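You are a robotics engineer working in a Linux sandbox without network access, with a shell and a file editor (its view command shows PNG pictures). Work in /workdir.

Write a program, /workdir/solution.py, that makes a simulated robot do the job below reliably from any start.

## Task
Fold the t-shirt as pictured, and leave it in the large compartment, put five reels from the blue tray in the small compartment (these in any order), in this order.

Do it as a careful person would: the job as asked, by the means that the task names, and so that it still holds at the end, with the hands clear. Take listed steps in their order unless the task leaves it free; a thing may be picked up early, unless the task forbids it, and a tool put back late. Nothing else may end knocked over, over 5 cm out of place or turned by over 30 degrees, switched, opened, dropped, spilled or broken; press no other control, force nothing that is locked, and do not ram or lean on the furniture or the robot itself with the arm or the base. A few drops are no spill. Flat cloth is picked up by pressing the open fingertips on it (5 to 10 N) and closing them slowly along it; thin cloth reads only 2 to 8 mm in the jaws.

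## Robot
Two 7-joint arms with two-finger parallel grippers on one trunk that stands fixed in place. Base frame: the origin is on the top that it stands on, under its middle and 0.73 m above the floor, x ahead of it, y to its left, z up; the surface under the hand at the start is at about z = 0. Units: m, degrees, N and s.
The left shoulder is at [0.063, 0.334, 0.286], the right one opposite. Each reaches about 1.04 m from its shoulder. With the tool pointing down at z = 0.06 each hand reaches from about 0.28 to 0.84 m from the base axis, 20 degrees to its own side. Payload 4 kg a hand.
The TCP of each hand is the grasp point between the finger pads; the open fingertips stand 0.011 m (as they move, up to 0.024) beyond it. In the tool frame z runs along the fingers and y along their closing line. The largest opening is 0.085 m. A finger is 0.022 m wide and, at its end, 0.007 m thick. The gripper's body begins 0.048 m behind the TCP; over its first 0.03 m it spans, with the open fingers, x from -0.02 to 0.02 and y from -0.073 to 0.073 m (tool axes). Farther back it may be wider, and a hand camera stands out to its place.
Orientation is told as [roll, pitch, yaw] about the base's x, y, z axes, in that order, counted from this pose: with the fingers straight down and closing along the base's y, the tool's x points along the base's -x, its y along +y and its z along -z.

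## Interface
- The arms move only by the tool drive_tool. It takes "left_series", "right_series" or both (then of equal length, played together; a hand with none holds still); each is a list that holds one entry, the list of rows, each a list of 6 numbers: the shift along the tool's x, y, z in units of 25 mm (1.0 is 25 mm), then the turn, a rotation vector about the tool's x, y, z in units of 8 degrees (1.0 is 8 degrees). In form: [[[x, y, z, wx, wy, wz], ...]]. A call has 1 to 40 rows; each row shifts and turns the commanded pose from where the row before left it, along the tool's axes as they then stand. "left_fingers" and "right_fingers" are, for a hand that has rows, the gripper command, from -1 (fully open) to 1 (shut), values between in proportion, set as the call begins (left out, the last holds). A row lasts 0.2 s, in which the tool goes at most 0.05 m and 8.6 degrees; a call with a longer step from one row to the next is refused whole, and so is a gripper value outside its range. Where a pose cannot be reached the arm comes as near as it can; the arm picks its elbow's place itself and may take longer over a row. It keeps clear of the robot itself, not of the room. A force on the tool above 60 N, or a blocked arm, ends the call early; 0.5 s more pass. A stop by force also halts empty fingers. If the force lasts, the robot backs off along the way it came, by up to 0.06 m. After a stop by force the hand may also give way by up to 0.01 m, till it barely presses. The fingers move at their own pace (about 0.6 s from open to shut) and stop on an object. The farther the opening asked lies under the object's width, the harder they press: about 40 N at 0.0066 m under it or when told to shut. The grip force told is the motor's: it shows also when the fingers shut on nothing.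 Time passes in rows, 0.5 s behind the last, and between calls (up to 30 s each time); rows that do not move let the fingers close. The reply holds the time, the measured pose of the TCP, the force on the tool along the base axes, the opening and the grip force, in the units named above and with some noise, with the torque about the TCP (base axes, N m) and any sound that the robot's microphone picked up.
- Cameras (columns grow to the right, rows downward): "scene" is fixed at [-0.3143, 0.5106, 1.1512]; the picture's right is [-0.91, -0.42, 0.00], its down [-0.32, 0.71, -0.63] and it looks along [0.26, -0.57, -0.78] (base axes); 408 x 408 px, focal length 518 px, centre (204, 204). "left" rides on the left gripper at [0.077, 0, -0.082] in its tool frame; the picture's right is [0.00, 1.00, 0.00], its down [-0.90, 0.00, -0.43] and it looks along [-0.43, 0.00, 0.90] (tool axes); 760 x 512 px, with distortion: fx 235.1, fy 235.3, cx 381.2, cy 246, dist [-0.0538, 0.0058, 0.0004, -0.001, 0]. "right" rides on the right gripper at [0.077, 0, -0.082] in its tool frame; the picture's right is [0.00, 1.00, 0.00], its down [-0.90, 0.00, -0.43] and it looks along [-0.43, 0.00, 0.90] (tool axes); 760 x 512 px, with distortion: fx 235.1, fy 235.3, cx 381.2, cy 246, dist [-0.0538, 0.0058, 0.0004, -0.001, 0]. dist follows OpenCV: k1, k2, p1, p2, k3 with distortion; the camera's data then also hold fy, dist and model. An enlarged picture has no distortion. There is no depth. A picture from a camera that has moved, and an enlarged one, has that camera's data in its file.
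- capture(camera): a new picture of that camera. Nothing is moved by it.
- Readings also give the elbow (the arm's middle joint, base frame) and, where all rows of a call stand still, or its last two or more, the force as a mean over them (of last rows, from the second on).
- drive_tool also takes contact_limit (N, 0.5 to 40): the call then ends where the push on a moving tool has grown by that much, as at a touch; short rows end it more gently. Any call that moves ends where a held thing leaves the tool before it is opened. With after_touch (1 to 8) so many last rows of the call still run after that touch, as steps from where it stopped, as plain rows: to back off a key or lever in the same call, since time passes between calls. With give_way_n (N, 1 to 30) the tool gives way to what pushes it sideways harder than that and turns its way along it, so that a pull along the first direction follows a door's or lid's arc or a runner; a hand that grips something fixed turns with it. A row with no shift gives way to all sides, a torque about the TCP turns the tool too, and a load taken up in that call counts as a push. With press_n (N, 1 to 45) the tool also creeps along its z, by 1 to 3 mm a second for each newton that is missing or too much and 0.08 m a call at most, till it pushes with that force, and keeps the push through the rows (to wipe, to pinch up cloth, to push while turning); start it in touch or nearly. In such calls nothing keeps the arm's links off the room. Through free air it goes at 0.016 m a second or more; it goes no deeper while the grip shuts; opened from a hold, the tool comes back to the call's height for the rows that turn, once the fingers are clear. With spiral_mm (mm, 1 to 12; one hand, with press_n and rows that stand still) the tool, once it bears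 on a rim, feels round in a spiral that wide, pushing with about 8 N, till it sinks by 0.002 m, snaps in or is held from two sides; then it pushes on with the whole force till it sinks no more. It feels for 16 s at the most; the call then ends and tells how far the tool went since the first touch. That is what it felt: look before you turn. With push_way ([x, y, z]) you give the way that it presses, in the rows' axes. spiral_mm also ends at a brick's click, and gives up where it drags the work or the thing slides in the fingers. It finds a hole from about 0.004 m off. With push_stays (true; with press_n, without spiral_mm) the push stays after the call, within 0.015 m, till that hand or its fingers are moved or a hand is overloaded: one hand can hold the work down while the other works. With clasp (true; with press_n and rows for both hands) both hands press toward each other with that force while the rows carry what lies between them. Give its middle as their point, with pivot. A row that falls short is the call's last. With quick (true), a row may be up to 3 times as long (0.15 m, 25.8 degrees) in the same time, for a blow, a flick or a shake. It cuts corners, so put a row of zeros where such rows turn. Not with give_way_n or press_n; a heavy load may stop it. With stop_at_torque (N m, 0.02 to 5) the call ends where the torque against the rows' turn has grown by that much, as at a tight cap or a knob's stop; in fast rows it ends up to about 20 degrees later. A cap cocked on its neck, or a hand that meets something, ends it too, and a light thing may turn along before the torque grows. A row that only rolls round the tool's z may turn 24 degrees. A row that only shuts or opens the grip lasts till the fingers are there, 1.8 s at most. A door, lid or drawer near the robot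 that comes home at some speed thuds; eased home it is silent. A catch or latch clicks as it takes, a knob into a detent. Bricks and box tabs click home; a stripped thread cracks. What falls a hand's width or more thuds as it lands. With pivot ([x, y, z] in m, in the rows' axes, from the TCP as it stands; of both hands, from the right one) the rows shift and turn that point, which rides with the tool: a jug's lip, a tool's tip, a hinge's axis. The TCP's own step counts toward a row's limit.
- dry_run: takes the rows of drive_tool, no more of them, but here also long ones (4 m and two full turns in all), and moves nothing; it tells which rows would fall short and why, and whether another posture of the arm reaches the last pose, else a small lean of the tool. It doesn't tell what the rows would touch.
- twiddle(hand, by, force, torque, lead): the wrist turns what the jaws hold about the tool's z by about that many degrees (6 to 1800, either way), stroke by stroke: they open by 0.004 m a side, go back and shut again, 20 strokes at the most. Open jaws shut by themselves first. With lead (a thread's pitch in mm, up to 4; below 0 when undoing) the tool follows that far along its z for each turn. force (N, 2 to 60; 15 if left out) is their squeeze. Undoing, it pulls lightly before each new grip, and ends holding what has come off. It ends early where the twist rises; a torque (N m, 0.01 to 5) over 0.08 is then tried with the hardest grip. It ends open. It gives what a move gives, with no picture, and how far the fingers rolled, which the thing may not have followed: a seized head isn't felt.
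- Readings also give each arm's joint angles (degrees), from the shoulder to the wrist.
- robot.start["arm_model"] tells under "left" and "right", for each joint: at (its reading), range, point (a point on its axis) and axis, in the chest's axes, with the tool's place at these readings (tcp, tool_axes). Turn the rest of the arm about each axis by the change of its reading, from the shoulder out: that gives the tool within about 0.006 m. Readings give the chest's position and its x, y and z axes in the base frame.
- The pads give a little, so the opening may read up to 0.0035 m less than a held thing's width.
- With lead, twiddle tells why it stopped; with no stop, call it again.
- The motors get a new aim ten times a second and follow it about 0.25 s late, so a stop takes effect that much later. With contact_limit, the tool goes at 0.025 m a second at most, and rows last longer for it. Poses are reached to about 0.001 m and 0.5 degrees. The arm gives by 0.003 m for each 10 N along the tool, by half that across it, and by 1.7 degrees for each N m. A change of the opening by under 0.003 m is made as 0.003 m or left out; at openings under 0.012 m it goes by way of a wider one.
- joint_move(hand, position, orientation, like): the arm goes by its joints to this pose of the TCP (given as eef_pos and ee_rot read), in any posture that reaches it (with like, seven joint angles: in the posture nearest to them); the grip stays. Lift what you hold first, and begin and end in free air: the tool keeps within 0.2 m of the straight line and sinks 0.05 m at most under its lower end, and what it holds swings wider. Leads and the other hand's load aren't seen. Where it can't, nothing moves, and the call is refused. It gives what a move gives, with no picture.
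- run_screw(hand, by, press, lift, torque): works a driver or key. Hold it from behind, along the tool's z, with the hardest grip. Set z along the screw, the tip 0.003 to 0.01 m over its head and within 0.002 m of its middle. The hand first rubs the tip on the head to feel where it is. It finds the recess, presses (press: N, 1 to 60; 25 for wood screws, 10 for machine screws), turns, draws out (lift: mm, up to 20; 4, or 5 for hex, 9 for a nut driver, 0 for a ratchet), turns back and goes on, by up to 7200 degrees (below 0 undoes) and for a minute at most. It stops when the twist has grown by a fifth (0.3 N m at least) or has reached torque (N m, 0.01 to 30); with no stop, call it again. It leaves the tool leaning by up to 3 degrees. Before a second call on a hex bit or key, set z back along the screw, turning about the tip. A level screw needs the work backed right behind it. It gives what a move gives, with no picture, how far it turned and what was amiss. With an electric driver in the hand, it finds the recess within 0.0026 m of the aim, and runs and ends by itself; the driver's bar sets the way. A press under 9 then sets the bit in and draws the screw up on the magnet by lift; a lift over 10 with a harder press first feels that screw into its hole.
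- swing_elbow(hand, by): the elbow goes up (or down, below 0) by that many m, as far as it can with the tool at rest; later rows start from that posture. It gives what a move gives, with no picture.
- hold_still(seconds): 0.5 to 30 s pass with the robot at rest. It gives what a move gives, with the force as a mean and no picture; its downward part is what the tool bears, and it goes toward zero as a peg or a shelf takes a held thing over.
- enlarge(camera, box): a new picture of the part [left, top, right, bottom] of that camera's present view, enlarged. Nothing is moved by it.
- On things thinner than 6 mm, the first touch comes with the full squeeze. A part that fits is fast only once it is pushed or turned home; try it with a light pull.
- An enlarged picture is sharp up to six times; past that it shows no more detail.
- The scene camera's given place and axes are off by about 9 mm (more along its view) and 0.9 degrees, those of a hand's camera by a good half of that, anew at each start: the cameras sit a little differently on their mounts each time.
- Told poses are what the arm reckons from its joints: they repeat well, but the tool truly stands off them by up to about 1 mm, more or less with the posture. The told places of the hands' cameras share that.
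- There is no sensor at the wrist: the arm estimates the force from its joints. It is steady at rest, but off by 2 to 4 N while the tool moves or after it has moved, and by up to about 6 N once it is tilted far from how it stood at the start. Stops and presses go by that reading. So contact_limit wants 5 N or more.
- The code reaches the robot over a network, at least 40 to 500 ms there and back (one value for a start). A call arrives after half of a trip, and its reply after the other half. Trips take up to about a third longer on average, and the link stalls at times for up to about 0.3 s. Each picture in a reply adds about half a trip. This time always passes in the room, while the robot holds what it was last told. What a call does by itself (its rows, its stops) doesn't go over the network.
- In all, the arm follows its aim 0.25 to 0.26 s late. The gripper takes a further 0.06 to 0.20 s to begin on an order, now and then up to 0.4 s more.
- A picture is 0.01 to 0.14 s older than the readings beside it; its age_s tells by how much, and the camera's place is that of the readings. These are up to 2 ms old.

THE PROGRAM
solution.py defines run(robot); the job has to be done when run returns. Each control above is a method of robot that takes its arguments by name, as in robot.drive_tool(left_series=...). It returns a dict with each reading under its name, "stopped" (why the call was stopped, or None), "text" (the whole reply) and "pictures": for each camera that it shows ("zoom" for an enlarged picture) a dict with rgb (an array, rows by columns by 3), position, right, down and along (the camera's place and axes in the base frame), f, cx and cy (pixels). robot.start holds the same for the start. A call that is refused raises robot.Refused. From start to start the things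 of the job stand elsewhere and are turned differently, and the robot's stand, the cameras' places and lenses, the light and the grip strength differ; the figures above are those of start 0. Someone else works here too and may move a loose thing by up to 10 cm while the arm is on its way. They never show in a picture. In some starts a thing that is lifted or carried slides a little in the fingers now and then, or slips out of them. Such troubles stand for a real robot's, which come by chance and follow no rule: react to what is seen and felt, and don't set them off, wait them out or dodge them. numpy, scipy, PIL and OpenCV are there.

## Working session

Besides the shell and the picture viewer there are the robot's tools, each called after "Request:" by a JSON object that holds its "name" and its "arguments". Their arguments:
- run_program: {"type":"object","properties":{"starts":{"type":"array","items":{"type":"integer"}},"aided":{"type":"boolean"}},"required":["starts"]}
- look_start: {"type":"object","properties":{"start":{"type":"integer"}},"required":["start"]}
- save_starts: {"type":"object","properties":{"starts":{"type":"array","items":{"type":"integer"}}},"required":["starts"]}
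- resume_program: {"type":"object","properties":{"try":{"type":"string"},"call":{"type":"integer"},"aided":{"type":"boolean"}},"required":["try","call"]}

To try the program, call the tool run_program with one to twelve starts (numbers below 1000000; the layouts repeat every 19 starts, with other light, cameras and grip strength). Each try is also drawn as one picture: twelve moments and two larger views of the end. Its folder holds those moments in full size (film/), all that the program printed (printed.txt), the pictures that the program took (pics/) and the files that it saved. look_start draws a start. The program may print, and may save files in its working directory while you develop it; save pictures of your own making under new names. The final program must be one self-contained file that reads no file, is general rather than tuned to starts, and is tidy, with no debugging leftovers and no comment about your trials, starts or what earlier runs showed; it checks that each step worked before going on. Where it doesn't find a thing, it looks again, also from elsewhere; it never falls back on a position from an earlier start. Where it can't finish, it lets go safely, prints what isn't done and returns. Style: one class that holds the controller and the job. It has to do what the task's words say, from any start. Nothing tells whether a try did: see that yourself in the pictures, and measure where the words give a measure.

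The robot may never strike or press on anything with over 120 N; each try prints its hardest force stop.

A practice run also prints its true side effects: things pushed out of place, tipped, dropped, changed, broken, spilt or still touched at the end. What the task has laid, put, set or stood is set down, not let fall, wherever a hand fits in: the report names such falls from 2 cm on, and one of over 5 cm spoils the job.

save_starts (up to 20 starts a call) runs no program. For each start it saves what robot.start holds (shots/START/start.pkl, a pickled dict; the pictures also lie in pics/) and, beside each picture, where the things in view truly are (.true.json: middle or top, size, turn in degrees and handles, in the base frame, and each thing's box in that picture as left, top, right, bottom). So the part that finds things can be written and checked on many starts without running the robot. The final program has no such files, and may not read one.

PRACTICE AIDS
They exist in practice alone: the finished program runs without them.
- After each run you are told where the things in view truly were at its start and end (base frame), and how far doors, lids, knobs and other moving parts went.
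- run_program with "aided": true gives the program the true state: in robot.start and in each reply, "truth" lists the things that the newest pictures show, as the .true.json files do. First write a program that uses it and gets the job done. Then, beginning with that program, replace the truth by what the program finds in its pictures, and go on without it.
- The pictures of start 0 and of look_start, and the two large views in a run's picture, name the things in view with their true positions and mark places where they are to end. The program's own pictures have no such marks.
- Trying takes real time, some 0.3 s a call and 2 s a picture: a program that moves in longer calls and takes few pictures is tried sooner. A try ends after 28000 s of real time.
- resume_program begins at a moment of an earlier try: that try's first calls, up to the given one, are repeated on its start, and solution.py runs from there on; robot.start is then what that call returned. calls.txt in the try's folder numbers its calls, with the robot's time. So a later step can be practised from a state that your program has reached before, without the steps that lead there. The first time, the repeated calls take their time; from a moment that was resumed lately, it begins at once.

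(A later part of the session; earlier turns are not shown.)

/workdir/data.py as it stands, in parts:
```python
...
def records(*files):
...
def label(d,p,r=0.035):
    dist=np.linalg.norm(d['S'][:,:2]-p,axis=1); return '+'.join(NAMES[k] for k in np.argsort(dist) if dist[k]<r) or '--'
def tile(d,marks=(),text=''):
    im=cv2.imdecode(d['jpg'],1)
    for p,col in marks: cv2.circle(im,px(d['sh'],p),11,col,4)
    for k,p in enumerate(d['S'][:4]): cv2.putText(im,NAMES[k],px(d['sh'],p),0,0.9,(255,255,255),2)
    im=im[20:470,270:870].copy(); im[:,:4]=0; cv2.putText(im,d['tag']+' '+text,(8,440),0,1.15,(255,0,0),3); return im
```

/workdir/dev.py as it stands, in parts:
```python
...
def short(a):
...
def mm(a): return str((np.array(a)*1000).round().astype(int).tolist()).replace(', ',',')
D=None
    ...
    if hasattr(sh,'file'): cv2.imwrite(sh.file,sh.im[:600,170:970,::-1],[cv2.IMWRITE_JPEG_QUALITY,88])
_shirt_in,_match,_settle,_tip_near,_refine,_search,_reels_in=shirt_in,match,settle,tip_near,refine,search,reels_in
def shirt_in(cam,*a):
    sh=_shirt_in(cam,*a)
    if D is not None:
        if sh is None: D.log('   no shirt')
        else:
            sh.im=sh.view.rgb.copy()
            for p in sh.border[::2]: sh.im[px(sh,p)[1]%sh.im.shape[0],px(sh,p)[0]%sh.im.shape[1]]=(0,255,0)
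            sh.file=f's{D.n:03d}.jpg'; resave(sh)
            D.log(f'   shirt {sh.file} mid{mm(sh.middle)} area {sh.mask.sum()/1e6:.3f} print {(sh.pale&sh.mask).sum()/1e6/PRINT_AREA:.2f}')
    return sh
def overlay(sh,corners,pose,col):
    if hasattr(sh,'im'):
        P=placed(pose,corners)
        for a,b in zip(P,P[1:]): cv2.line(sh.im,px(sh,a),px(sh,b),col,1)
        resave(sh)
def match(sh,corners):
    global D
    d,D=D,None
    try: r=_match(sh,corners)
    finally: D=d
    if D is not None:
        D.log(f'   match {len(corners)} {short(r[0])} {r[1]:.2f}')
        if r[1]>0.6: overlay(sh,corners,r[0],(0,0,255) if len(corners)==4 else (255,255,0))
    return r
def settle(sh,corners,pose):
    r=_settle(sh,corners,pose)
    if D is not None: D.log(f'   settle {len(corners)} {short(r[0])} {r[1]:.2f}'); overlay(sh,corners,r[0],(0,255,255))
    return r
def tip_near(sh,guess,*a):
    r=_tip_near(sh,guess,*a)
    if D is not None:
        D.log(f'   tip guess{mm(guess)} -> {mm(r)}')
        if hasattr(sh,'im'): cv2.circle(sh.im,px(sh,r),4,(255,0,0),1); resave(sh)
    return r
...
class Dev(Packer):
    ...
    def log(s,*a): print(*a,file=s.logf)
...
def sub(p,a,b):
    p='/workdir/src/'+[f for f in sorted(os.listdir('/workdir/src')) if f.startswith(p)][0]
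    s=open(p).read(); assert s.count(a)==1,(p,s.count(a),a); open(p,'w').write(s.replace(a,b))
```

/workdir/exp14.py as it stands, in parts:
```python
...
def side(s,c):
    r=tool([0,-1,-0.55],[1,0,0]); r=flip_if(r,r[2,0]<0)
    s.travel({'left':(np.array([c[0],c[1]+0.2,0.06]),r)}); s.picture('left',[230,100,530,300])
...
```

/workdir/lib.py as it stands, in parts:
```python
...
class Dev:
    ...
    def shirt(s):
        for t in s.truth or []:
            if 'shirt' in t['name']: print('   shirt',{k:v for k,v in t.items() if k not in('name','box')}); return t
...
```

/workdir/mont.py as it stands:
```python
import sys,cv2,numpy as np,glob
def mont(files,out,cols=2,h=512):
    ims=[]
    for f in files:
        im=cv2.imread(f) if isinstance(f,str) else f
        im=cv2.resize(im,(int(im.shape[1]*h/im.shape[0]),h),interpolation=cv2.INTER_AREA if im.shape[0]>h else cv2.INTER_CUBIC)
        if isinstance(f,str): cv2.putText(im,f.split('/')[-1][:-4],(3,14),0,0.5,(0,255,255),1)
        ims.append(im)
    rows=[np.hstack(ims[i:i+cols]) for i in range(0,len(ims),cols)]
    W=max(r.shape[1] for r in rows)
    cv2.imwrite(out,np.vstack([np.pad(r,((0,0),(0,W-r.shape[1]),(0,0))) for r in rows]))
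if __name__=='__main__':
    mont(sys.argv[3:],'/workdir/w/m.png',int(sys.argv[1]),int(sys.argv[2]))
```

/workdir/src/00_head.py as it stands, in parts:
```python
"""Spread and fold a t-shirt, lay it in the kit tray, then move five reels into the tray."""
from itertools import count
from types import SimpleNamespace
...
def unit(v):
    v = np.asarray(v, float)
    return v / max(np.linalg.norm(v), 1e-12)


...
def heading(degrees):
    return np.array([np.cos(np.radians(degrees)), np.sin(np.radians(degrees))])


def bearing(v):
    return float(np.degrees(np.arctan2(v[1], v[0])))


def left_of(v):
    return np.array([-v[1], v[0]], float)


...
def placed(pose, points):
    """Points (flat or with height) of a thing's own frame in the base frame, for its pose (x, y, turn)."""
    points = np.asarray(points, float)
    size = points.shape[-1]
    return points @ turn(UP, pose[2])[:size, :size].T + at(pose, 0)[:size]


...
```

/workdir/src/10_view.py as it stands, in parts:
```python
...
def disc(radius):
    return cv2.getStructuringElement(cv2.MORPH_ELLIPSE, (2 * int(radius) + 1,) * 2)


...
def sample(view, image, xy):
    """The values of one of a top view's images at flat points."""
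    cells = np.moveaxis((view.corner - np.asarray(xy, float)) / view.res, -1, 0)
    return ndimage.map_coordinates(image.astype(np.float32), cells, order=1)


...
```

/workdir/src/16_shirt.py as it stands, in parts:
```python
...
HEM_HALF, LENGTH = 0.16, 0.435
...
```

View /workdir/w/m.png

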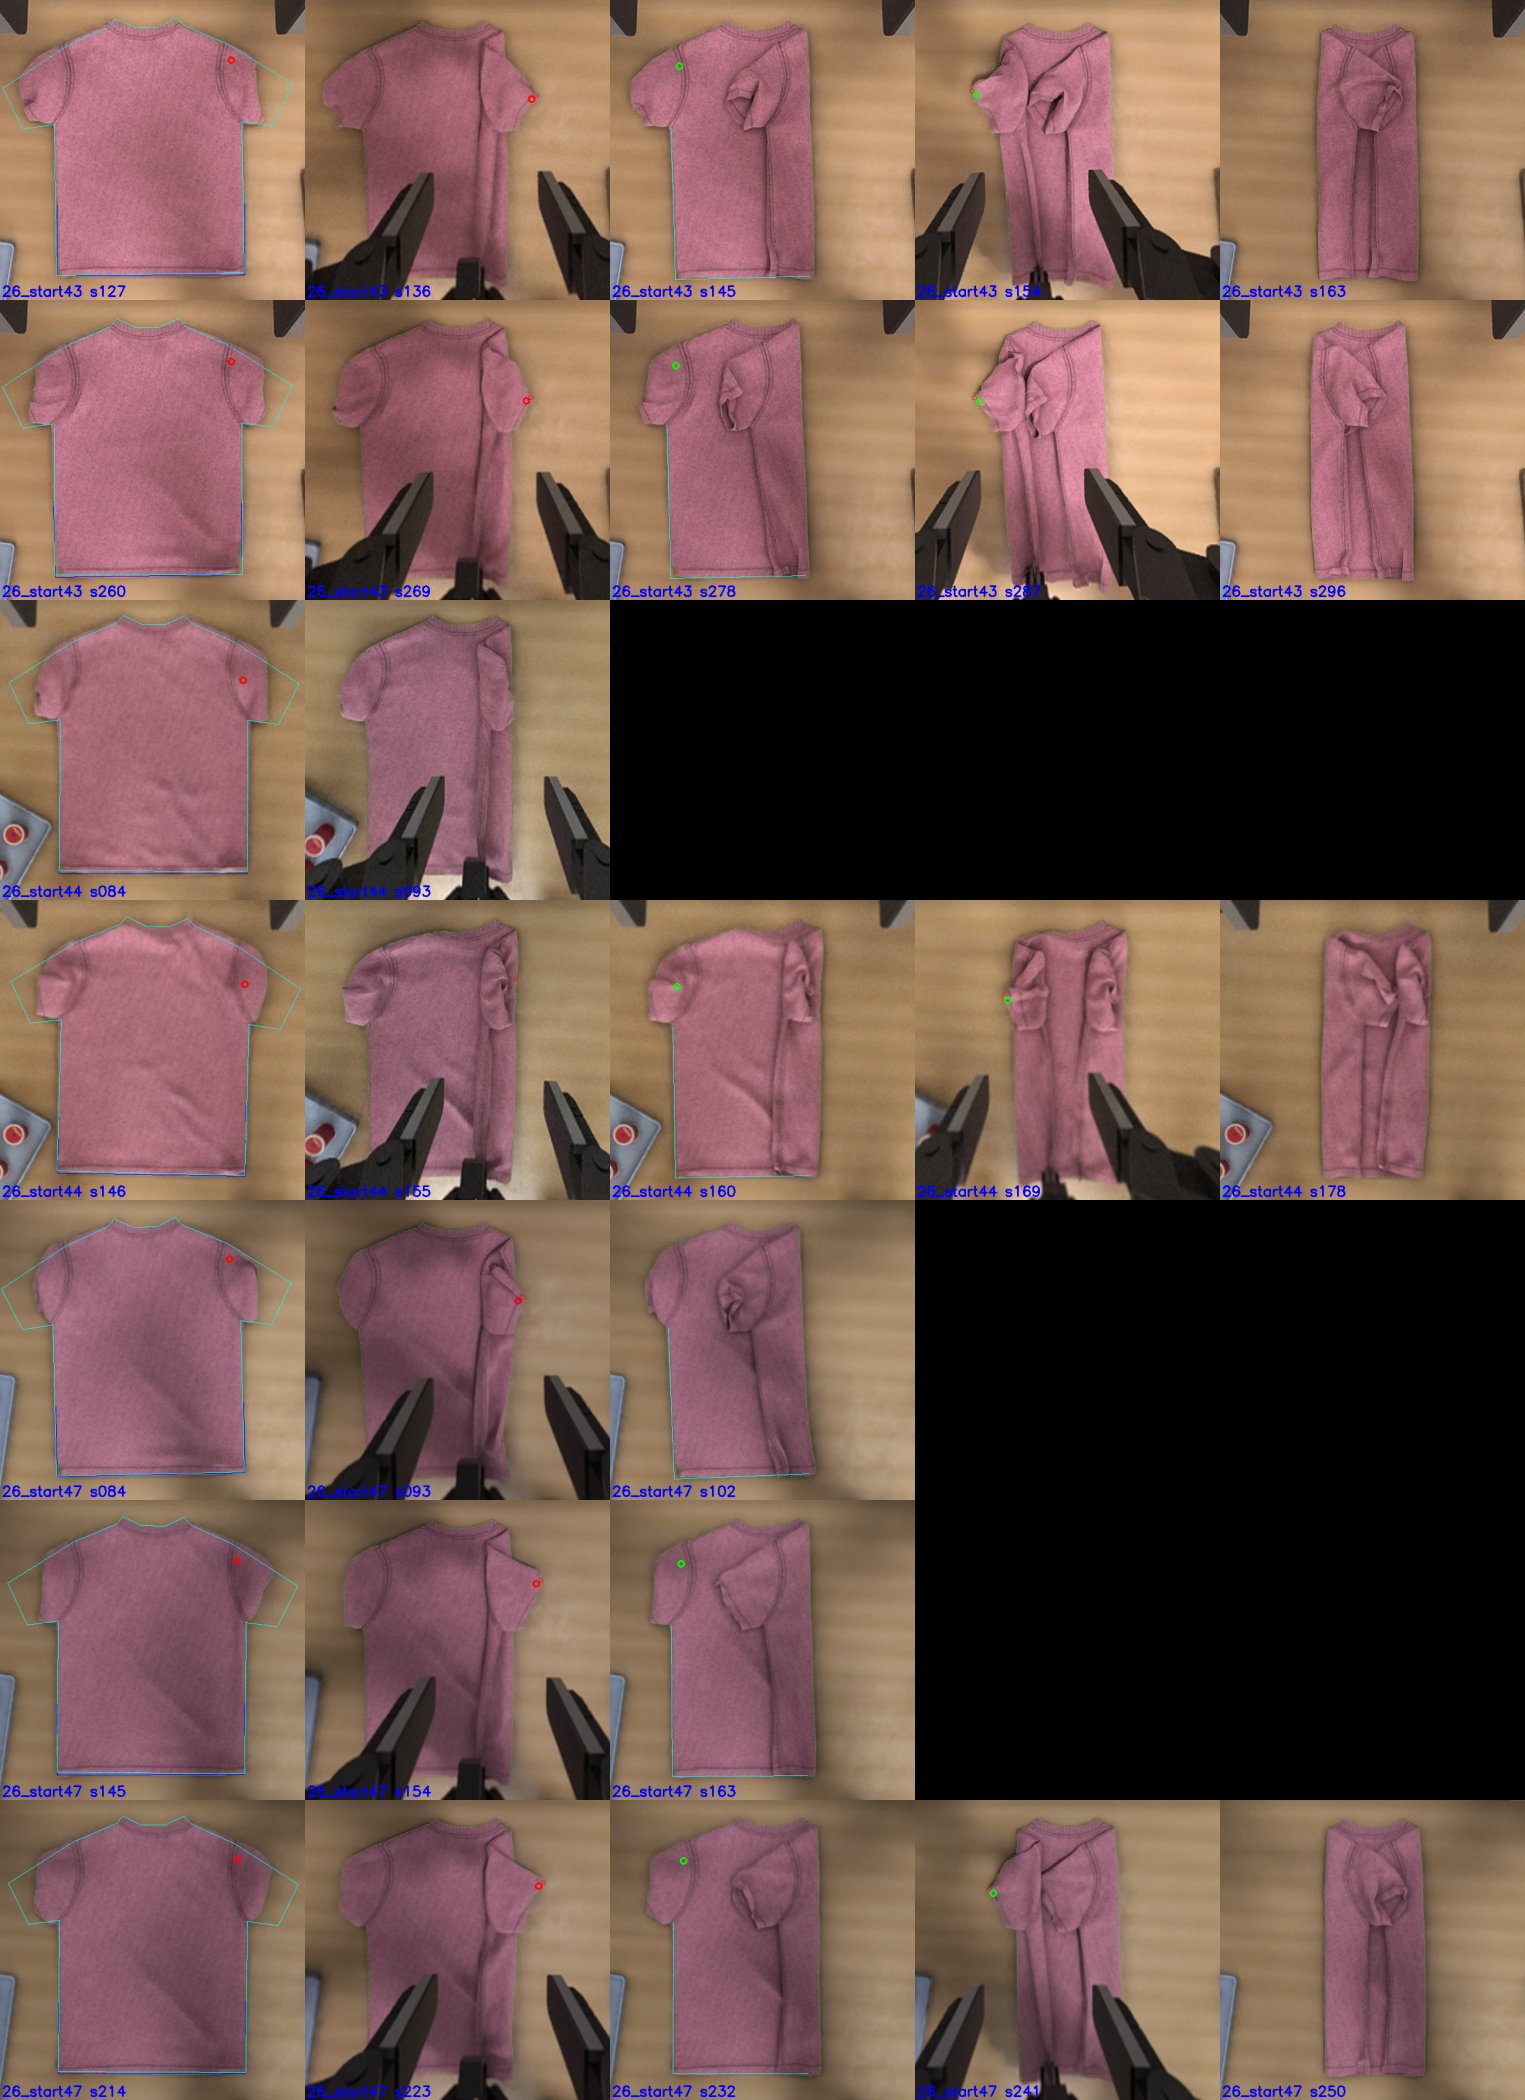

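```bash
cd /workdir; python - <<'E'
from dev import *
import re
p='src/16_shirt.py'; s=open(p).read()
a=s.index('def match('); b=s.index('def tip_near(')
s=s[:a]+'''def corners_of(shirt):
    """The sharp corners of the shirt's border, and the share of cloth around each."""
    around = disc(0.035 / shirt.view.res)
    shares = sample(shirt.view, cv2.filter2D(shirt.mask.astype(np.float32), -1, around / around.sum()), shirt.border)
    found = []
    for k in np.argsort(shares)[:max(np.sum(shares < 0.38), 1)]:
        if all(np.linalg.norm(shirt.border[k] - shirt.border[j]) > 0.05 for j in found):
            found.append(k)
    return shirt.border[found], shares[found]


def edge_between(shirt, a, b):
    """The way from the line between two corners into the cloth, and how far the border strays from that line."""
    inward = left_of(unit(b - a))
    inward *= np.sign(inward @ (shirt.middle - a))
    steps = np.arange(-0.02, 0.1, 0.001)
    points = a + np.linspace(0.1, 0.9, 40)[:, None, None] * (b - a) + steps[:, None] * inward
    return inward, np.abs(steps[np.argmax(sample(shirt.view, shirt.mask, points) > 0.5, axis=1)]).max()


def free_hem(shirt):
    """The shirt's pose, if a straight edge as long as its hem faces the robot."""
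    edges = []
    for a, b in combinations(corners_of(shirt)[0], 2):
        inward, stray = edge_between(shirt, a, b)
        odd = abs(np.linalg.norm(b - a) - 2 * HEM_HALF + 0.01)
        if odd < 0.026 and stray < 0.0095 and abs(bearing(inward)) < 72:
            edges.append((odd + 2 * stray, np.r_[(a + b) / 2, bearing(inward)]))
    return min(edges, key=lambda edge: edge[0])[1] if edges else None


def free_tip(shirt):
    """A sharp corner on the shirt's near side."""
    corners, shares = corners_of(shirt)
    return corners[np.argmin(shares + 0.7 * corners[:, 0])]


def free_sleeves(shirt):
    """The tips of both sleeves, left and right, if the shirt lies as it falls from a sleeve and a hem corner."""
    tip = free_tip(shirt)
    hem, sleeve = sorted((shirt.border[np.argmax(shirt.border @ heading(way))] for way in (60, -60)),
                         key=lambda corner: np.linalg.norm(corner - tip))
    if (np.linalg.norm(sleeve - tip) > 0.405 and 0.24 < np.linalg.norm(hem - tip) < 0.365
            and edge_between(shirt, tip, hem)[1] > 0.027):
        return sorted([tip, sleeve], key=lambda corner: -corner[1])
    return None


'''+s[b:]
a=s.index('HEM = ['); b=s.index('PRINT_AREA')
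s=s[:a]+s[b:]
open(p,'w').write(s)
sub('00','from itertools import count','from itertools import combinations, count')
d=open('dev.py').read()
d=d.replace("_shirt_in,_match,_settle,_tip_near,_refine,_search,_reels_in=shirt_in,match,settle","_shirt_in,_free_hem,_free_sleeves,_settle,_tip_near,_refine,_search,_reels_in=shirt_in,free_hem,free_sleeves,settle")
a=d.index('def match('); b=d.index('def settle(')
d=d[:a]+'''def free_hem(sh):
    r=_free_hem(sh)
    if D is not None:
        D.log(f'   match 4 hem {short(r)}')
        if r is not None: overlay(sh,[(0,-0.16),(0,0.16)],r,(0,0,255))
    return r
def free_sleeves(sh):
    r=_free_sleeves(sh)
    if D is not None: D.log(f'   sleeves {short(r)}')
    return r
'''+d[b:]
open('dev.py','w').write(d)
E
cat > t_pol.py <<'E'
from data import *
import collections
R=records(*sys.argv[1:])
C=collections.Counter(); bad=[]
for d in R:
    sh=d['sh']; pose=free_hem(sh); sl=free_sleeves(sh)
    if pose is not None:
        P=placed(pose,[(0,0.155),(0,-0.155)]); lab=[label(d,p,0.04) for p in P]; act='hem'; ok=sorted(lab)==['hA','hB']
        if not np.all((P>(0.22,-0.42))&(P<(0.595,0.12))): act='hem-far' if P[:,0].max()>0.4 else 'flat'
    elif sl is not None: P=sl; lab=[label(d,p,0.06) for p in sl]; act='sleeves'; ok=sorted(lab)==['sA','sB']
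    else: P=[free_tip(sh)]; lab=[label(d,P[0])]; act='shake'; ok=False
    C[d['step'],act,ok]+=1
    if not ok or act=='hem-far': bad.append(tile(d,[(p,(0,255,0)) for p in P],act)); print(d['tag'],d['step'],act,lab,short(pose),mm(P))
for k in sorted(C): print(k,C[k])
mont([b for b in bad],'w/m.png',9,160)
E
python t_pol.py d25.pkl d26.pkl | grep -v survey
```

```text
23.19.93 lay_by_hem shake ['hB'] None [[167,-308]]
23.19.137 recover shake ['--'] None [[158,-227]]
23.19.175 take_sleeves sleeves ['sA', 'hB'] None [[564,90],[279,-314]]
23.19.187 lay_by_hem shake ['hA'] None [[163,17]]
23.19.211 lay_by_hem sleeves ['sA', 'hB'] None [[496,40],[168,-321]]
23.21.121 shake_out sleeves ['sA', 'sB+hA'] None [[566,96],[306,-226]]
23.21.129 recover sleeves ['sA', 'sB+hA'] None [[565,96],[306,-225]]
23.21.137 recover sleeves ['sA', 'sB+hA'] None [[566,96],[305,-225]]
23.21.155 shake_out sleeves ['--', 'sA'] None [[537,93],[271,-237]]
23.21.165 take_sleeves sleeves ['sB', 'hA'] None [[551,76],[284,-329]]
23.21.176 lay_by_hem flat ['--', 'hA'] [0.169,-0.148,0.360] [[168,7],[170,-303]]
23.22.71 shake_out shake ['hA'] None [[376,-120]]
23.22.88 shake_out shake ['sA'] None [[576,-403]]
23.22.98 take_sleeves shake ['sA'] None [[570,-384]]
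23.22.125 shake_out shake ['sB'] None [[573,91]]
23.22.142 shake_out sleeves ['sB', 'hA'] None [[573,84],[280,-340]]
23.22.166 lay_by_hem sleeves ['hA', 'sB'] None [[175,18],[444,-389]]
23.22.178 lay_by_hem sleeves ['hA', '--'] None [[164,-3],[522,-284]]
23.22.185 recover sleeves ['hA', '--'] None [[165,-2],[523,-284]]
23.23.80 take_sleeves sleeves ['hB', 'sA'] None [[269,-10],[569,-397]]
23.23.159 take_sleeves sleeves ['hB', 'sA'] None [[265,-31],[536,-399]]
23.24.82 take_sleeves sleeves ['sA', 'hB'] None [[552,65],[262,-317]]
23.24.93 lay_by_hem shake ['hB'] None [[171,-314]]
23.24.99 recover shake ['hB'] None [[169,-312]]
23.24.105 recover shake ['hB'] None [[170,-313]]
23.24.112 recover shake ['hB'] None [[171,-313]]
23.24.117 recover shake ['hB'] None [[170,-313]]
23.24.122 recover shake ['hB'] None [[171,-314]]
23.24.127 recover shake ['hB'] None [[171,-314]]
23.24.145 shake_out shake ['sA'] None [[566,94]]
23.24.156 take_sleeves sleeves ['sA', 'hB'] None [[598,36],[252,-329]]
23.24.167 lay_by_hem shake ['hB'] None [[171,-310]]
23.24.173 recover shake ['hB'] None [[170,-310]]
23.24.179 recover shake ['hB'] None [[171,-311]]
23.24.186 recover shake ['hB'] None [[171,-311]]
23.24.191 recover shake ['hB'] None [[170,-310]]
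23.24.196 recover shake ['hB'] None [[172,-311]]
23.26.82 take_sleeves sleeves ['sB', 'hA'] None [[566,91],[268,-314]]
23.26.134 take_sleeves sleeves ['hB', 'sA'] None [[255,0],[568,-409]]
23.26.146 lay_by_hem sleeves ['hB', '--'] None [[174,16],[494,-359]]
23.26.169 lay_by_hem sleeves ['sA', 'hB'] None [[433,115],[177,-314]]
23.26.182 lay_by_hem sleeves ['--', 'hB'] None [[494,38],[158,-312]]
23.28.107 lay_by_hem sleeves ['sA', 'hB'] None [[488,104],[152,-302]]
23.28.114 recover sleeves ['sA', 'hB'] None [[488,104],[152,-302]]
23.28.121 recover sleeves ['sA', 'hB'] None [[485,106],[152,-302]]
23.28.186 recover shake ['--'] None [[156,-217]]
23.29.71 shake_out shake ['hA'] None [[333,-123]]
23.29.116 shake_out shake ['sB'] None [[306,-116]]
23.29.124 recover shake ['sB'] None [[306,-116]]
23.29.132 recover shake ['sB'] None [[306,-116]]
23.29.159 shake_out shake ['hB'] None [[332,-159]]
23.29.177 shake_out shake ['sA'] None [[571,-409]]
23.29.187 take_sleeves sleeves ['hB', 'sA'] None [[256,0],[549,-380]]
23.29.199 lay_by_hem sleeves ['sB', 'hA'] None [[513,14],[166,-314]]
23.30.161 recover shake ['--'] None [[342,-49]]
25.31.101 shake_out sleeves ['sA', '--'] None [[284,-101],[575,-417]]
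25.31.111 take_sleeves sleeves ['hA', 'sB'] None [[285,6],[541,-396]]
25.31.177 lay_by_hem flat ['hA', '--'] [0.171,-0.151,0.884] [[169,4],[174,-306]]
25.32.70 recover shake ['sA'] None [[516,-536]]
25.32.101 lay_by_hem sleeves ['sB', 'hA'] None [[499,77],[163,-301]]
25.32.111 lay_by_hem shake ['sB'] None [[209,-244]]
25.32.125 lay_by_hem shake ['hA'] None [[186,-7]]
25.32.138 lay_by_hem flat ['hA', '--'] [0.165,-0.155,1.337] [[162,0],[169,-310]]
25.32.151 recover shake ['nk'] None [[460,-47]]
25.32.213 shake_out shake ['hB'] None [[303,-259]]
25.34.107 lay_by_hem shake ['sB'] None [[206,-190]]
25.34.134 lay_by_hem sleeves ['--', 'hB'] None [[511,66],[175,-294]]
25.34.148 lay_by_hem sleeves ['--', 'hB'] None [[510,54],[173,-307]]
25.35.82 take_sleeves sleeves ['sA', 'hB'] None [[551,88],[258,-321]]
25.35.95 lay_by_hem sleeves ['--', 'hB'] None [[518,64],[166,-311]]
25.35.108 lay_by_hem sleeves ['--', 'hB'] None [[535,58],[167,-302]]
25.35.122 lay_by_hem shake ['hB'] None [[169,-303]]
25.36.83 take_sleeves sleeves ['sA', 'hB'] None [[585,79],[273,-324]]
25.36.96 lay_by_hem shake ['hB'] None [[161,-312]]
25.37.83 take_sleeves sleeves ['sA', 'hB'] None [[547,89],[280,-336]]
25.37.109 lay_by_hem shake ['hA'] None [[172,7]]
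25.37.122 lay_by_hem shake ['hA'] None [[170,8]]
25.37.136 lay_by_hem shake ['hB'] None [[166,-302]]
25.37.149 lay_by_hem shake ['hB'] None [[171,-309]]
25.37.177 shake_out shake ['hB'] None [[568,88]]
25.37.181 recover shake ['hB'] None [[568,89]]
25.38.83 take_sleeves sleeves ['sA', 'hB'] None [[583,86],[260,-323]]
25.38.96 lay_by_hem sleeves ['sA', 'hB'] None [[513,63],[165,-312]]
25.38.109 lay_by_hem shake ['hB'] None [[167,-311]]
25.38.123 lay_by_hem sleeves ['sA', 'hB'] None [[474,106],[164,-304]]
25.38.136 lay_by_hem shake ['hB'] None [[166,-308]]
25.39.73 shake_out shake ['hA'] None [[360,-128]]
25.39.101 shake_out shake ['hB'] None [[314,-41]]
25.39.129 shake_out shake ['sB'] None [[332,-181]]
25.39.175 shake_out shake ['sB'] None [[315,-112]]
25.39.179 recover shake ['sB'] None [[315,-111]]
25.39.207 shake_out shake ['hB'] None [[353,-191]]
25.40.96 lay_by_hem sleeves ['sA', 'hB'] None [[523,74],[168,-300]]
25.40.109 lay_by_hem shake ['hB'] None [[167,-303]]
25.40.123 lay_by_hem shake ['hB'] None [[166,-300]]
25.40.136 lay_by_hem shake ['hB'] None [[170,-309]]
25.40.149 lay_by_hem shake ['hB'] None [[166,-304]]
25.40.177 take_sleeves sleeves ['sA', 'hB'] None [[558,86],[277,-321]]
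25.40.190 lay_by_hem sleeves ['hA', 'sB'] None [[170,6],[508,-355]]
25.41.73 shake_out shake ['hA'] None [[349,-132]]
25.41.77 recover shake ['hA'] None [[350,-133]]
25.41.95 shake_out shake ['hA'] None [[370,-130]]
25.41.112 shake_out shake ['sA'] None [[581,-439]]
25.41.130 shake_out shake ['sA'] None [[574,-449]]
25.41.147 shake_out shake ['sA'] None [[561,-413]]
25.41.164 shake_out shake ['sA'] None [[566,-430]]
25.41.175 take_sleeves shake ['hB'] None [[406,89]]
25.41.203 shake_out sleeves ['hB', 'sA'] None [[279,8],[563,-410]]
25.42.73 shake_out shake ['hA'] None [[354,-104]]
25.42.84 take_sleeves shake ['hB'] None [[396,95]]
25.42.135 lay_by_hem shake ['sB'] None [[244,-241]]
25.42.150 recover shake ['--'] None [[510,372]]
25.42.178 shake_out shake ['sA'] None [[567,-402]]
25.42.188 take_sleeves shake ['sA'] None [[571,-408]]
25.42.206 shake_out shake ['hB'] None [[550,80]]
26.43.72 shake_out shake ['--'] None [[346,-75]]
26.43.89 shake_out shake ['sA'] None [[360,66]]
26.43.167 recover shake ['--'] None [[156,-59]]
26.43.213 shake_out shake ['hA'] None [[373,-166]]
26.43.231 shake_out shake ['sB'] None [[566,-393]]
26.44.99 recover shake ['--'] None [[164,-244]]
26.45.91 shake_out shake ['--'] None [[326,-228]]
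26.45.119 shake_out shake ['--'] None [[578,-393]]
26.45.147 shake_out shake ['--'] None [[351,-230]]
26.45.165 shake_out shake ['--'] None [[377,-223]]
26.45.182 shake_out shake ['sB'] None [[341,-179]]
26.45.260 shake_out hem ['hA', '--'] [0.465,-0.308,47.111] [[352,-203],[579,-413]]
26.46.91 shake_out shake ['hA'] None [[579,-398]]
26.46.108 shake_out shake ['sB'] None [[336,-125]]
26.46.154 shake_out shake ['hB'] None [[352,-249]]
26.46.172 shake_out shake ['hB'] None [[559,-399]]
26.46.200 shake_out shake ['--'] None [[344,-255]]
26.46.235 shake_out shake ['sB'] None [[353,-125]]
26.46.253 shake_out sleeves ['sB', 'sA+hB'] None [[573,92],[342,-249]]
26.46.270 shake_out shake ['--'] None [[368,-116]]
26.47.63 shake_out shake ['sA'] None [[587,98]]
26.47.106 recover shake ['--'] None [[167,-240]]
26.47.175 recover sleeves ['hA', '--'] None [[156,-56],[587,-218]]
26.47.214 lay_by_hem shake ['hB'] None [[175,-310]]
26.48.84 lay_by_hem shake ['hB'] None [[170,-312]]
26.48.199 recover shake ['sB'] None [[400,58]]
26.48.225 shake_out shake ['hB'] None [[567,-398]]
26.48.251 lay_by_sleeves sleeves ['sA', 'hB'] None [[581,61],[259,-277]]
26.49.84 lay_by_hem shake ['hA'] None [[168,6]]
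26.49.106 recover shake ['--'] None [[168,-236]]
26.49.185 recover shake ['--'] None [[154,-58]]
26.50.102 shake_out shake ['--'] None [[358,-286]]
26.50.119 shake_out shake ['--'] None [[554,98]]
26.50.129 lay_by_sleeves shake ['hB'] None [[392,-403]]
26.50.147 shake_out shake ['--'] None [[371,-7]]
26.50.181 shake_out shake ['hB'] None [[559,-391]]
26.50.215 shake_out shake ['--'] None [[358,-258]]
26.50.249 shake_out shake ['sB'] None [[338,-161]]
26.51.63 shake_out shake ['hB'] None [[582,-396]]
26.51.80 shake_out shake ['hB'] None [[568,-391]]
26.51.125 shake_out shake ['hB'] None [[571,-389]]
26.51.192 shake_out hem ['hA+sB', 'hB'] [0.470,-0.291,45.521] [[359,-182],[581,-400]]
26.51.231 shake_out shake ['sA'] None [[345,-111]]
26.52.73 shake_out shake ['hB'] None [[345,-124]]
26.52.140 shake_out shake ['hB'] None [[569,-391]]
26.52.217 shake_out shake ['hA'] None [[350,-187]]
26.52.234 shake_out shake ['--'] None [[356,-201]]
26.53.124 recover shake ['--'] None [[163,-59]]
26.53.139 recover shake ['sB'] None [[357,-75]]
26.53.166 shake_out shake ['hA'] None [[540,71]]
26.53.184 shake_out shake ['hA'] None [[342,-93]]
26.53.230 shake_out shake ['sB'] None [[332,-126]]
('lay_by_hem', 'flat', False) 3
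('lay_by_hem', 'flat', True) 35
('lay_by_hem', 'shake', False) 23
('lay_by_hem', 'sleeves', False) 17
('lay_by_sleeves', 'hem', True) 12
('lay_by_sleeves', 'shake', False) 1
('lay_by_sleeves', 'sleeves', False) 1
('recover', 'flat', True) 8
('recover', 'shake', False) 30
('recover', 'sleeves', False) 6
('shake_out', 'hem', False) 2
('shake_out', 'hem', True) 11
('shake_out', 'shake', False) 59
('shake_out', 'sleeves', False) 6
('shake_out', 'sleeves', True) 50
('take_sleeves', 'hem', True) 11
('take_sleeves', 'shake', False) 4
('take_sleeves', 'sleeves', False) 15
```

```bash
cd /workdir; cat > t_pol2.py <<'E'
from data import *
R=records(*sys.argv[1:])
for d in R:
    sh=d['sh']; S=d['S'][:,:2]
    if d['step']=='survey' or np.linalg.norm(S[0]-S[1])<0.27: continue
    C,shs=corners_of(sh)
    k=[np.argmin(np.linalg.norm(C-S[j],axis=1)) for j in(0,1)]
    off=[np.linalg.norm(C[k[j]]-S[j]) for j in (0,1)]
    if max(off)>0.04: continue
    a,b=C[k]; inw,st=edge_between(sh,a,b)
    steps=np.arange(-0.02,0.1,0.001); pts=a+np.linspace(0.1,0.9,40)[:,None,None]*(b-a)+steps[:,None]*inw
    dev_=steps[np.argmax(sample(sh.view,sh.mask,pts)>0.5,1)]
    print(f"{d['tag']:10} {d['step'][:12]:12} d{np.linalg.norm(a-b):.3f} true {np.linalg.norm(S[0]-S[1]):.3f} off{mm(off)} sh{shs[k].round(2)} st{st:.3f} dev {mm([dev_.min(),dev_.max()])} th{bearing(inw):.0f}", free_hem(sh) is not None)
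E
python t_pol2.py d25.pkl d26.pkl
```

```text
23.19.81   take_sleeves d0.308 true 0.307 off[0,1] sh[0.27 0.33] st0.007 dev [-7,-1] th-2 True
23.19.93   lay_by_hem   d0.318 true 0.317 off[2,1] sh[0.3  0.33] st0.010 dev [-10,-3] th0 False
23.19.175  take_sleeves d0.326 true 0.307 off[26,17] sh[0.31 0.31] st0.013 dev [-13,-5] th1 False
23.19.187  lay_by_hem   d0.332 true 0.302 off[20,13] sh[0.28 0.26] st0.011 dev [-11,-5] th1 False
23.19.199  lay_by_hem   d0.328 true 0.303 off[19,18] sh[0.26 0.29] st0.009 dev [-9,-5] th1 True
23.19.211  lay_by_hem   d0.326 true 0.303 off[18,18] sh[0.25 0.28] st0.013 dev [-13,-4] th1 False
23.21.81   take_sleeves d0.304 true 0.305 off[1,1] sh[0.28 0.33] st0.004 dev [-4,0] th-1 True
23.21.92   lay_by_hem   d0.312 true 0.305 off[5,5] sh[0.29 0.3 ] st0.004 dev [-4,1] th1 True
23.21.98   recover      d0.312 true 0.305 off[5,5] sh[0.29 0.31] st0.004 dev [-4,0] th1 True
23.21.103  recover      d0.312 true 0.305 off[5,5] sh[0.29 0.3 ] st0.004 dev [-4,0] th1 True
23.22.71   shake_out    d0.294 true 0.277 off[16,2] sh[0.19 0.32] st0.020 dev [-20,5] th-43 False
23.22.88   shake_out    d0.297 true 0.296 off[9,3] sh[0.15 0.32] st0.020 dev [-20,1] th-42 False
23.22.142  shake_out    d0.304 true 0.290 off[9,5] sh[0.34 0.3 ] st0.017 dev [-17,-3] th-0 False
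23.22.166  lay_by_hem   d0.317 true 0.294 off[16,17] sh[0.35 0.29] st0.015 dev [-15,-2] th-0 False
23.22.178  lay_by_hem   d0.317 true 0.294 off[17,16] sh[0.3  0.27] st0.016 dev [-16,-1] th2 False
23.22.185  recover      d0.313 true 0.294 off[18,15] sh[0.3  0.27] st0.011 dev [-11,0] th0 False
23.23.108  take_sleeves d0.320 true 0.312 off[5,4] sh[0.27 0.29] st0.005 dev [-5,-2] th6 True
23.23.120  lay_by_hem   d0.318 true 0.317 off[3,1] sh[0.27 0.31] st0.005 dev [-5,-1] th-1 True
23.23.126  recover      d0.316 true 0.317 off[5,1] sh[0.27 0.3 ] st0.004 dev [-4,0] th-1 True
23.23.131  recover      d0.318 true 0.317 off[3,1] sh[0.27 0.3 ] st0.005 dev [-5,-1] th-1 True
23.23.159  take_sleeves d0.324 true 0.325 off[2,2] sh[0.28 0.29] st0.010 dev [-10,-3] th6 False
23.23.171  lay_by_hem   d0.314 true 0.314 off[4,3] sh[0.28 0.29] st0.004 dev [-1,4] th-2 True
23.23.176  recover      d0.314 true 0.314 off[4,3] sh[0.29 0.29] st0.004 dev [-1,4] th-2 True
23.23.181  recover      d0.314 true 0.314 off[4,3] sh[0.29 0.29] st0.004 dev [-1,4] th-2 True
23.24.82   take_sleeves d0.325 true 0.302 off[3,26] sh[0.29 0.37] st0.020 dev [-20,-7] th-4 False
23.24.93   lay_by_hem   d0.320 true 0.303 off[4,16] sh[0.26 0.35] st0.012 dev [-12,-3] th0 False
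23.24.99   recover      d0.318 true 0.303 off[1,16] sh[0.27 0.35] st0.012 dev [-12,-1] th-0 False
23.24.105  recover      d0.320 true 0.303 off[2,17] sh[0.26 0.35] st0.012 dev [-12,-2] th-0 False
23.24.112  recover      d0.320 true 0.303 off[3,17] sh[0.27 0.35] st0.012 dev [-12,-3] th0 False
23.24.117  recover      d0.318 true 0.303 off[2,16] sh[0.26 0.35] st0.011 dev [-11,-2] th0 False
23.24.122  recover      d0.320 true 0.303 off[4,16] sh[0.26 0.35] st0.012 dev [-12,-3] th0 False
23.24.127  recover      d0.320 true 0.303 off[4,16] sh[0.26 0.35] st0.012 dev [-12,-3] th0 False
23.24.167  lay_by_hem   d0.324 true 0.306 off[1,18] sh[0.28 0.36] st0.017 dev [-17,-4] th-0 False
23.24.173  recover      d0.322 true 0.306 off[1,17] sh[0.27 0.36] st0.015 dev [-15,-3] th-0 False
23.24.179  recover      d0.324 true 0.306 off[2,18] sh[0.27 0.36] st0.015 dev [-15,-5] th0 False
23.24.186  recover      d0.324 true 0.306 off[2,17] sh[0.27 0.36] st0.016 dev [-16,-4] th-0 False
23.24.191  recover      d0.322 true 0.306 off[1,17] sh[0.27 0.36] st0.014 dev [-14,-4] th0 False
23.24.196  recover      d0.324 true 0.306 off[3,17] sh[0.27 0.36] st0.016 dev [-16,-5] th0 False
23.25.82   take_sleeves d0.307 true 0.300 off[5,9] sh[0.28 0.32] st0.005 dev [-5,-2] th4 True
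23.25.94   lay_by_hem   d0.312 true 0.310 off[4,6] sh[0.3  0.31] st0.006 dev [-6,-2] th-0 True
23.26.82   take_sleeves d0.322 true 0.316 off[5,3] sh[0.32 0.31] st0.015 dev [-15,-4] th0 False
23.26.94   lay_by_hem   d0.320 true 0.324 off[2,2] sh[0.29 0.29] st0.006 dev [-6,0] th-3 True
23.26.100  recover      d0.320 true 0.324 off[2,2] sh[0.3  0.29] st0.006 dev [-6,0] th-3 True
23.26.106  recover      d0.322 true 0.324 off[2,2] sh[0.29 0.29] st0.007 dev [-7,-1] th-3 True
23.26.134  take_sleeves d0.318 true 0.314 off[4,11] sh[0.26 0.34] st0.012 dev [-12,2] th3 False
23.26.146  lay_by_hem   d0.326 true 0.315 off[3,11] sh[0.29 0.34] st0.013 dev [-13,-5] th-2 False
23.26.169  lay_by_hem   d0.330 true 0.304 off[12,27] sh[0.23 0.3 ] st0.013 dev [-13,-8] th2 False
23.26.182  lay_by_hem   d0.324 true 0.301 off[11,30] sh[0.26 0.3 ] st0.010 dev [-10,-5] th1 False
23.28.82   take_sleeves d0.316 true 0.318 off[1,4] sh[0.29 0.28] st0.004 dev [-1,4] th3 True
23.28.107  lay_by_hem   d0.315 true 0.284 off[7,27] sh[0.29 0.35] st0.020 dev [-20,-10] th-4 False
23.28.114  recover      d0.315 true 0.284 off[7,27] sh[0.3  0.35] st0.020 dev [-20,-10] th-4 False
23.28.121  recover      d0.315 true 0.284 off[7,27] sh[0.3  0.35] st0.020 dev [-20,-10] th-4 False
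23.28.149  take_sleeves d0.309 true 0.309 off[4,4] sh[0.28 0.33] st0.003 dev [-3,2] th-5 True
23.28.160  lay_by_hem   d0.306 true 0.308 off[6,3] sh[0.29 0.36] st0.004 dev [-4,-1] th1 True
23.29.98   shake_out    d0.298 true 0.287 off[4,14] sh[0.3  0.19] st0.009 dev [-2,9] th-61 True
23.29.187  take_sleeves d0.320 true 0.307 off[4,13] sh[0.3  0.36] st0.017 dev [-17,-1] th7 False
23.29.199  lay_by_hem   d0.328 true 0.318 off[4,8] sh[0.3 0.3] st0.011 dev [-11,-6] th-0 False
23.30.81   take_sleeves d0.322 true 0.318 off[3,5] sh[0.31 0.33] st0.009 dev [-9,-3] th3 True
23.30.106  lay_by_hem   d0.322 true 0.313 off[15,20] sh[0.25 0.3 ] st0.005 dev [-5,-2] th1 True
25.31.73   shake_out    d0.309 true 0.310 off[4,3] sh[0.25 0.32] st0.009 dev [-9,-5] th-35 True
25.31.111  take_sleeves d0.326 true 0.308 off[39,13] sh[0.32 0.28] st0.017 dev [-17,-7] th-2 False
25.32.88   shake_out    d0.306 true 0.300 off[4,8] sh[0.3  0.31] st0.005 dev [-5,-2] th0 True
25.32.101  lay_by_hem   d0.306 true 0.296 off[5,6] sh[0.24 0.23] st0.011 dev [3,11] th-1 False
25.32.213  shake_out    d0.309 true 0.275 off[21,18] sh[0.29 0.19] st0.015 dev [-15,2] th63 False
25.33.104  take_sleeves d0.319 true 0.319 off[2,1] sh[0.26 0.3 ] st0.005 dev [-5,-1] th-3 True
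25.33.117  lay_by_hem   d0.316 true 0.319 off[2,3] sh[0.23 0.25] st0.003 dev [0,3] th-0 True
25.33.130  lay_by_hem   d0.318 true 0.317 off[4,1] sh[0.22 0.25] st0.004 dev [2,4] th0 True
25.33.144  lay_by_hem   d0.312 true 0.309 off[4,1] sh[0.2  0.25] st0.008 dev [-1,8] th-1 True
25.34.84   take_sleeves d0.311 true 0.307 off[6,3] sh[0.29 0.32] st0.005 dev [-5,0] th4 True
25.34.97   lay_by_hem   d0.316 true 0.307 off[2,8] sh[0.24 0.26] st0.007 dev [0,7] th0 True
25.34.121  lay_by_hem   d0.322 true 0.286 off[28,31] sh[0.26 0.28] st0.007 dev [-7,-3] th-1 True
25.34.148  lay_by_hem   d0.308 true 0.270 off[12,29] sh[0.28 0.38] st0.020 dev [-20,-3] th1 False
25.35.82   take_sleeves d0.316 true 0.307 off[2,8] sh[0.28 0.34] st0.017 dev [-17,-1] th-2 False
25.35.95   lay_by_hem   d0.308 true 0.304 off[2,6] sh[0.23 0.28] st0.010 dev [2,10] th2 False
25.35.108  lay_by_hem   d0.306 true 0.306 off[4,4] sh[0.22 0.25] st0.010 dev [3,10] th-0 False
25.35.122  lay_by_hem   d0.306 true 0.306 off[3,3] sh[0.19 0.26] st0.010 dev [4,10] th0 False
25.36.83   take_sleeves d0.328 true 0.308 off[9,18] sh[0.29 0.38] st0.020 dev [-20,-7] th-2 False
25.36.96   lay_by_hem   d0.324 true 0.311 off[4,13] sh[0.27 0.29] st0.011 dev [-11,-1] th-1 False
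25.36.109  lay_by_hem   d0.320 true 0.308 off[2,15] sh[0.25 0.28] st0.007 dev [-7,-1] th-0 True
25.36.122  lay_by_hem   d0.316 true 0.303 off[6,14] sh[0.25 0.29] st0.004 dev [-4,2] th-1 True
25.37.83   take_sleeves d0.328 true 0.317 off[15,19] sh[0.27 0.32] st0.017 dev [-17,-7] th3 False
25.37.96   lay_by_hem   d0.328 true 0.309 off[11,19] sh[0.27 0.25] st0.005 dev [-5,0] th-1 True
25.37.109  lay_by_hem   d0.305 true 0.304 off[2,20] sh[0.26 0.23] st0.016 dev [7,16] th-5 False
25.37.122  lay_by_hem   d0.308 true 0.300 off[1,17] sh[0.23 0.23] st0.010 dev [3,10] th1 False
25.37.136  lay_by_hem   d0.312 true 0.297 off[6,24] sh[0.21 0.24] st0.012 dev [1,12] th-1 False
25.37.149  lay_by_hem   d0.312 true 0.298 off[4,25] sh[0.21 0.26] st0.011 dev [-2,11] th0 False
25.38.83   take_sleeves d0.327 true 0.318 off[9,6] sh[0.3  0.35] st0.019 dev [-19,-6] th-4 False
25.38.96   lay_by_hem   d0.326 true 0.309 off[7,11] sh[0.27 0.3 ] st0.010 dev [-10,-4] th-1 False
25.38.109  lay_by_hem   d0.318 true 0.306 off[3,9] sh[0.21 0.29] st0.010 dev [-5,10] th0 False
25.38.123  lay_by_hem   d0.310 true 0.303 off[3,7] sh[0.2  0.26] st0.014 dev [1,14] th-0 False
25.38.136  lay_by_hem   d0.310 true 0.301 off[4,6] sh[0.19 0.26] st0.013 dev [-1,13] th-1 False
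25.39.157  shake_out    d0.297 true 0.281 off[8,9] sh[0.28 0.19] st0.003 dev [-3,2] th-64 True
25.39.207  shake_out    d0.311 true 0.279 off[9,23] sh[0.3  0.23] st0.020 dev [-20,-2] th45 False
25.40.83   take_sleeves d0.302 true 0.300 off[1,8] sh[0.27 0.35] st0.006 dev [-6,3] th-1 True
25.40.96   lay_by_hem   d0.298 true 0.297 off[4,10] sh[0.24 0.26] st0.018 dev [-1,18] th-0 False
25.40.109  lay_by_hem   d0.304 true 0.299 off[4,12] sh[0.23 0.27] st0.015 dev [3,15] th2 False
25.40.123  lay_by_hem   d0.306 true 0.292 off[4,16] sh[0.19 0.27] st0.016 dev [2,16] th-2 False
25.40.136  lay_by_hem   d0.312 true 0.302 off[5,14] sh[0.17 0.26] st0.014 dev [-3,14] th-1 False
25.40.149  lay_by_hem   d0.309 true 0.298 off[5,14] sh[0.17 0.31] st0.013 dev [-10,13] th-2 False
25.40.177  take_sleeves d0.331 true 0.316 off[11,10] sh[0.31 0.34] st0.020 dev [-20,-10] th1 False
25.40.190  lay_by_hem   d0.308 true 0.298 off[4,8] sh[0.28 0.26] st0.013 dev [1,13] th-3 False
25.41.73   shake_out    d0.309 true 0.309 off[4,3] sh[0.22 0.29] st0.020 dev [-20,-3] th-45 False
25.41.77   recover      d0.310 true 0.309 off[3,4] sh[0.22 0.29] st0.020 dev [-20,-2] th-44 False
25.41.95   shake_out    d0.304 true 0.298 off[7,1] sh[0.2  0.32] st0.020 dev [-20,3] th-43 False
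25.41.112  shake_out    d0.300 true 0.303 off[5,2] sh[0.18 0.3 ] st0.020 dev [-20,3] th-43 False
25.41.130  shake_out    d0.301 true 0.302 off[4,4] sh[0.21 0.31] st0.014 dev [-14,7] th-39 False
25.41.147  shake_out    d0.285 true 0.288 off[4,3] sh[0.22 0.31] st0.012 dev [-5,12] th-42 False
25.41.164  shake_out    d0.308 true 0.312 off[4,3] sh[0.18 0.32] st0.020 dev [-20,-3] th-44 False
25.41.203  shake_out    d0.309 true 0.308 off[16,2] sh[0.32 0.35] st0.012 dev [-12,-3] th-5 False
25.42.73   shake_out    d0.290 true 0.290 off[3,3] sh[0.23 0.29] st0.020 dev [-20,1] th-48 False
25.42.112  take_sleeves d0.311 true 0.314 off[3,3] sh[0.33 0.29] st0.006 dev [-6,-2] th5 True
25.42.125  lay_by_hem   d0.314 true 0.316 off[4,2] sh[0.25 0.25] st0.004 dev [1,4] th-1 True
25.42.135  lay_by_hem   d0.299 true 0.305 off[29,35] sh[0.36 0.35] st0.014 dev [-14,-2] th-89 False
26.43.116  lay_by_sleev d0.320 true 0.322 off[3,3] sh[0.26 0.28] st0.002 dev [0,2] th-3 True
26.43.127  lay_by_hem   d0.310 true 0.313 off[5,1] sh[0.29 0.28] st0.005 dev [-5,3] th1 True
26.43.213  shake_out    d0.300 true 0.284 off[9,7] sh[0.21 0.26] st0.020 dev [-20,-1] th40 False
26.43.248  shake_out    d0.300 true 0.302 off[4,5] sh[0.28 0.33] st0.006 dev [-6,-1] th-2 True
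26.43.260  lay_by_hem   d0.300 true 0.297 off[4,3] sh[0.28 0.34] st0.006 dev [-6,-2] th1 True
26.44.73   shake_out    d0.308 true 0.309 off[1,1] sh[0.31 0.29] st0.009 dev [-9,-2] th-2 True
26.44.84   lay_by_hem   d0.320 true 0.318 off[1,1] sh[0.31 0.27] st0.009 dev [-9,-1] th1 True
26.44.135  shake_out    d0.318 true 0.315 off[2,2] sh[0.29 0.3 ] st0.005 dev [-5,-1] th1 True
26.44.146  lay_by_hem   d0.314 true 0.312 off[3,4] sh[0.31 0.31] st0.008 dev [-8,0] th1 True
26.45.221  shake_out    d0.313 true 0.291 off[11,11] sh[0.28 0.21] st0.005 dev [-5,2] th54 True
26.45.232  lay_by_hem   d0.308 true 0.297 off[9,4] sh[0.27 0.26] st0.004 dev [-4,2] th-1 True
26.47.73   lay_by_sleev d0.309 true 0.305 off[6,6] sh[0.3  0.31] st0.009 dev [-9,-4] th-11 True
26.47.84   lay_by_hem   d0.314 true 0.317 off[5,3] sh[0.29 0.3 ] st0.009 dev [-9,-2] th2 True
26.47.134  lay_by_sleev d0.314 true 0.319 off[4,7] sh[0.29 0.3 ] st0.006 dev [-6,-1] th3 True
26.47.145  lay_by_hem   d0.318 true 0.320 off[4,1] sh[0.3  0.28] st0.009 dev [-9,1] th2 True
26.47.203  lay_by_sleev d0.314 true 0.315 off[6,5] sh[0.29 0.3 ] st0.005 dev [-5,-2] th2 True
26.47.214  lay_by_hem   d0.322 true 0.318 off[3,7] sh[0.28 0.29] st0.010 dev [-10,-4] th1 False
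26.48.73   lay_by_sleev d0.317 true 0.321 off[5,4] sh[0.29 0.29] st0.004 dev [-4,0] th-3 True
26.48.84   lay_by_hem   d0.322 true 0.324 off[4,3] sh[0.29 0.29] st0.010 dev [-10,-1] th-0 False
26.48.251  lay_by_sleev d0.315 true 0.310 off[5,4] sh[0.29 0.29] st0.010 dev [-10,-4] th-7 False
26.48.262  lay_by_hem   d0.312 true 0.312 off[5,2] sh[0.27 0.32] st0.008 dev [-8,-3] th-0 True
26.49.73   lay_by_sleev d0.317 true 0.316 off[4,4] sh[0.28 0.3 ] st0.007 dev [-7,-1] th-5 True
26.49.84   lay_by_hem   d0.308 true 0.312 off[2,2] sh[0.3 0.3] st0.012 dev [-12,0] th2 False
26.49.134  lay_by_sleev d0.317 true 0.321 off[4,4] sh[0.29 0.3 ] st0.008 dev [-8,-3] th3 True
26.49.145  lay_by_hem   d0.316 true 0.318 off[3,0] sh[0.24 0.31] st0.005 dev [-5,-2] th1 True
26.49.223  lay_by_sleev d0.317 true 0.320 off[4,2] sh[0.3  0.27] st0.008 dev [-8,-1] th5 True
26.49.234  lay_by_hem   d0.318 true 0.319 off[2,1] sh[0.3  0.29] st0.006 dev [-6,-3] th-1 True
26.51.192  shake_out    d0.311 true 0.281 off[24,8] sh[0.11 0.33] st0.009 dev [-9,-3] th46 True
26.51.263  lay_by_sleev d0.318 true 0.319 off[5,1] sh[0.29 0.29] st0.008 dev [-8,-4] th-2 True
26.52.73   shake_out    d0.313 true 0.304 off[4,10] sh[0.29 0.22] st0.020 dev [-20,1] th-43 False
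26.52.101  lay_by_sleev d0.316 true 0.319 off[3,3] sh[0.31 0.26] st0.006 dev [-6,0] th-2 True
26.52.112  lay_by_hem   d0.314 true 0.318 off[5,2] sh[0.29 0.28] st0.005 dev [-5,-1] th-0 True
26.52.178  lay_by_sleev d0.312 true 0.306 off[4,9] sh[0.28 0.31] st0.005 dev [-5,0] th1 True
26.52.189  lay_by_hem   d0.310 true 0.307 off[3,8] sh[0.3  0.31] st0.003 dev [-2,3] th-2 True
26.52.217  shake_out    d0.311 true 0.304 off[7,0] sh[0.24 0.31] st0.012 dev [-12,-3] th47 False
26.53.73   lay_by_sleev d0.310 true 0.306 off[4,8] sh[0.27 0.31] st0.009 dev [-9,-2] th-10 True
26.53.84   lay_by_hem   d0.314 true 0.320 off[4,3] sh[0.3  0.31] st0.007 dev [-7,-3] th-0 True
26.53.212  shake_out    d0.287 true 0.277 off[13,5] sh[0.31 0.19] st0.003 dev [-3,3] th-50 True
26.53.258  shake_out    d0.311 true 0.311 off[4,4] sh[0.29 0.31] st0.007 dev [-7,-4] th4 True
26.54.72   shake_out    d0.308 true 0.311 off[3,5] sh[0.28 0.31] st0.004 dev [-4,-1] th1 True
26.54.83   lay_by_hem   d0.316 true 0.316 off[4,3] sh[0.29 0.28] st0.009 dev [-9,-1] th2 True
```

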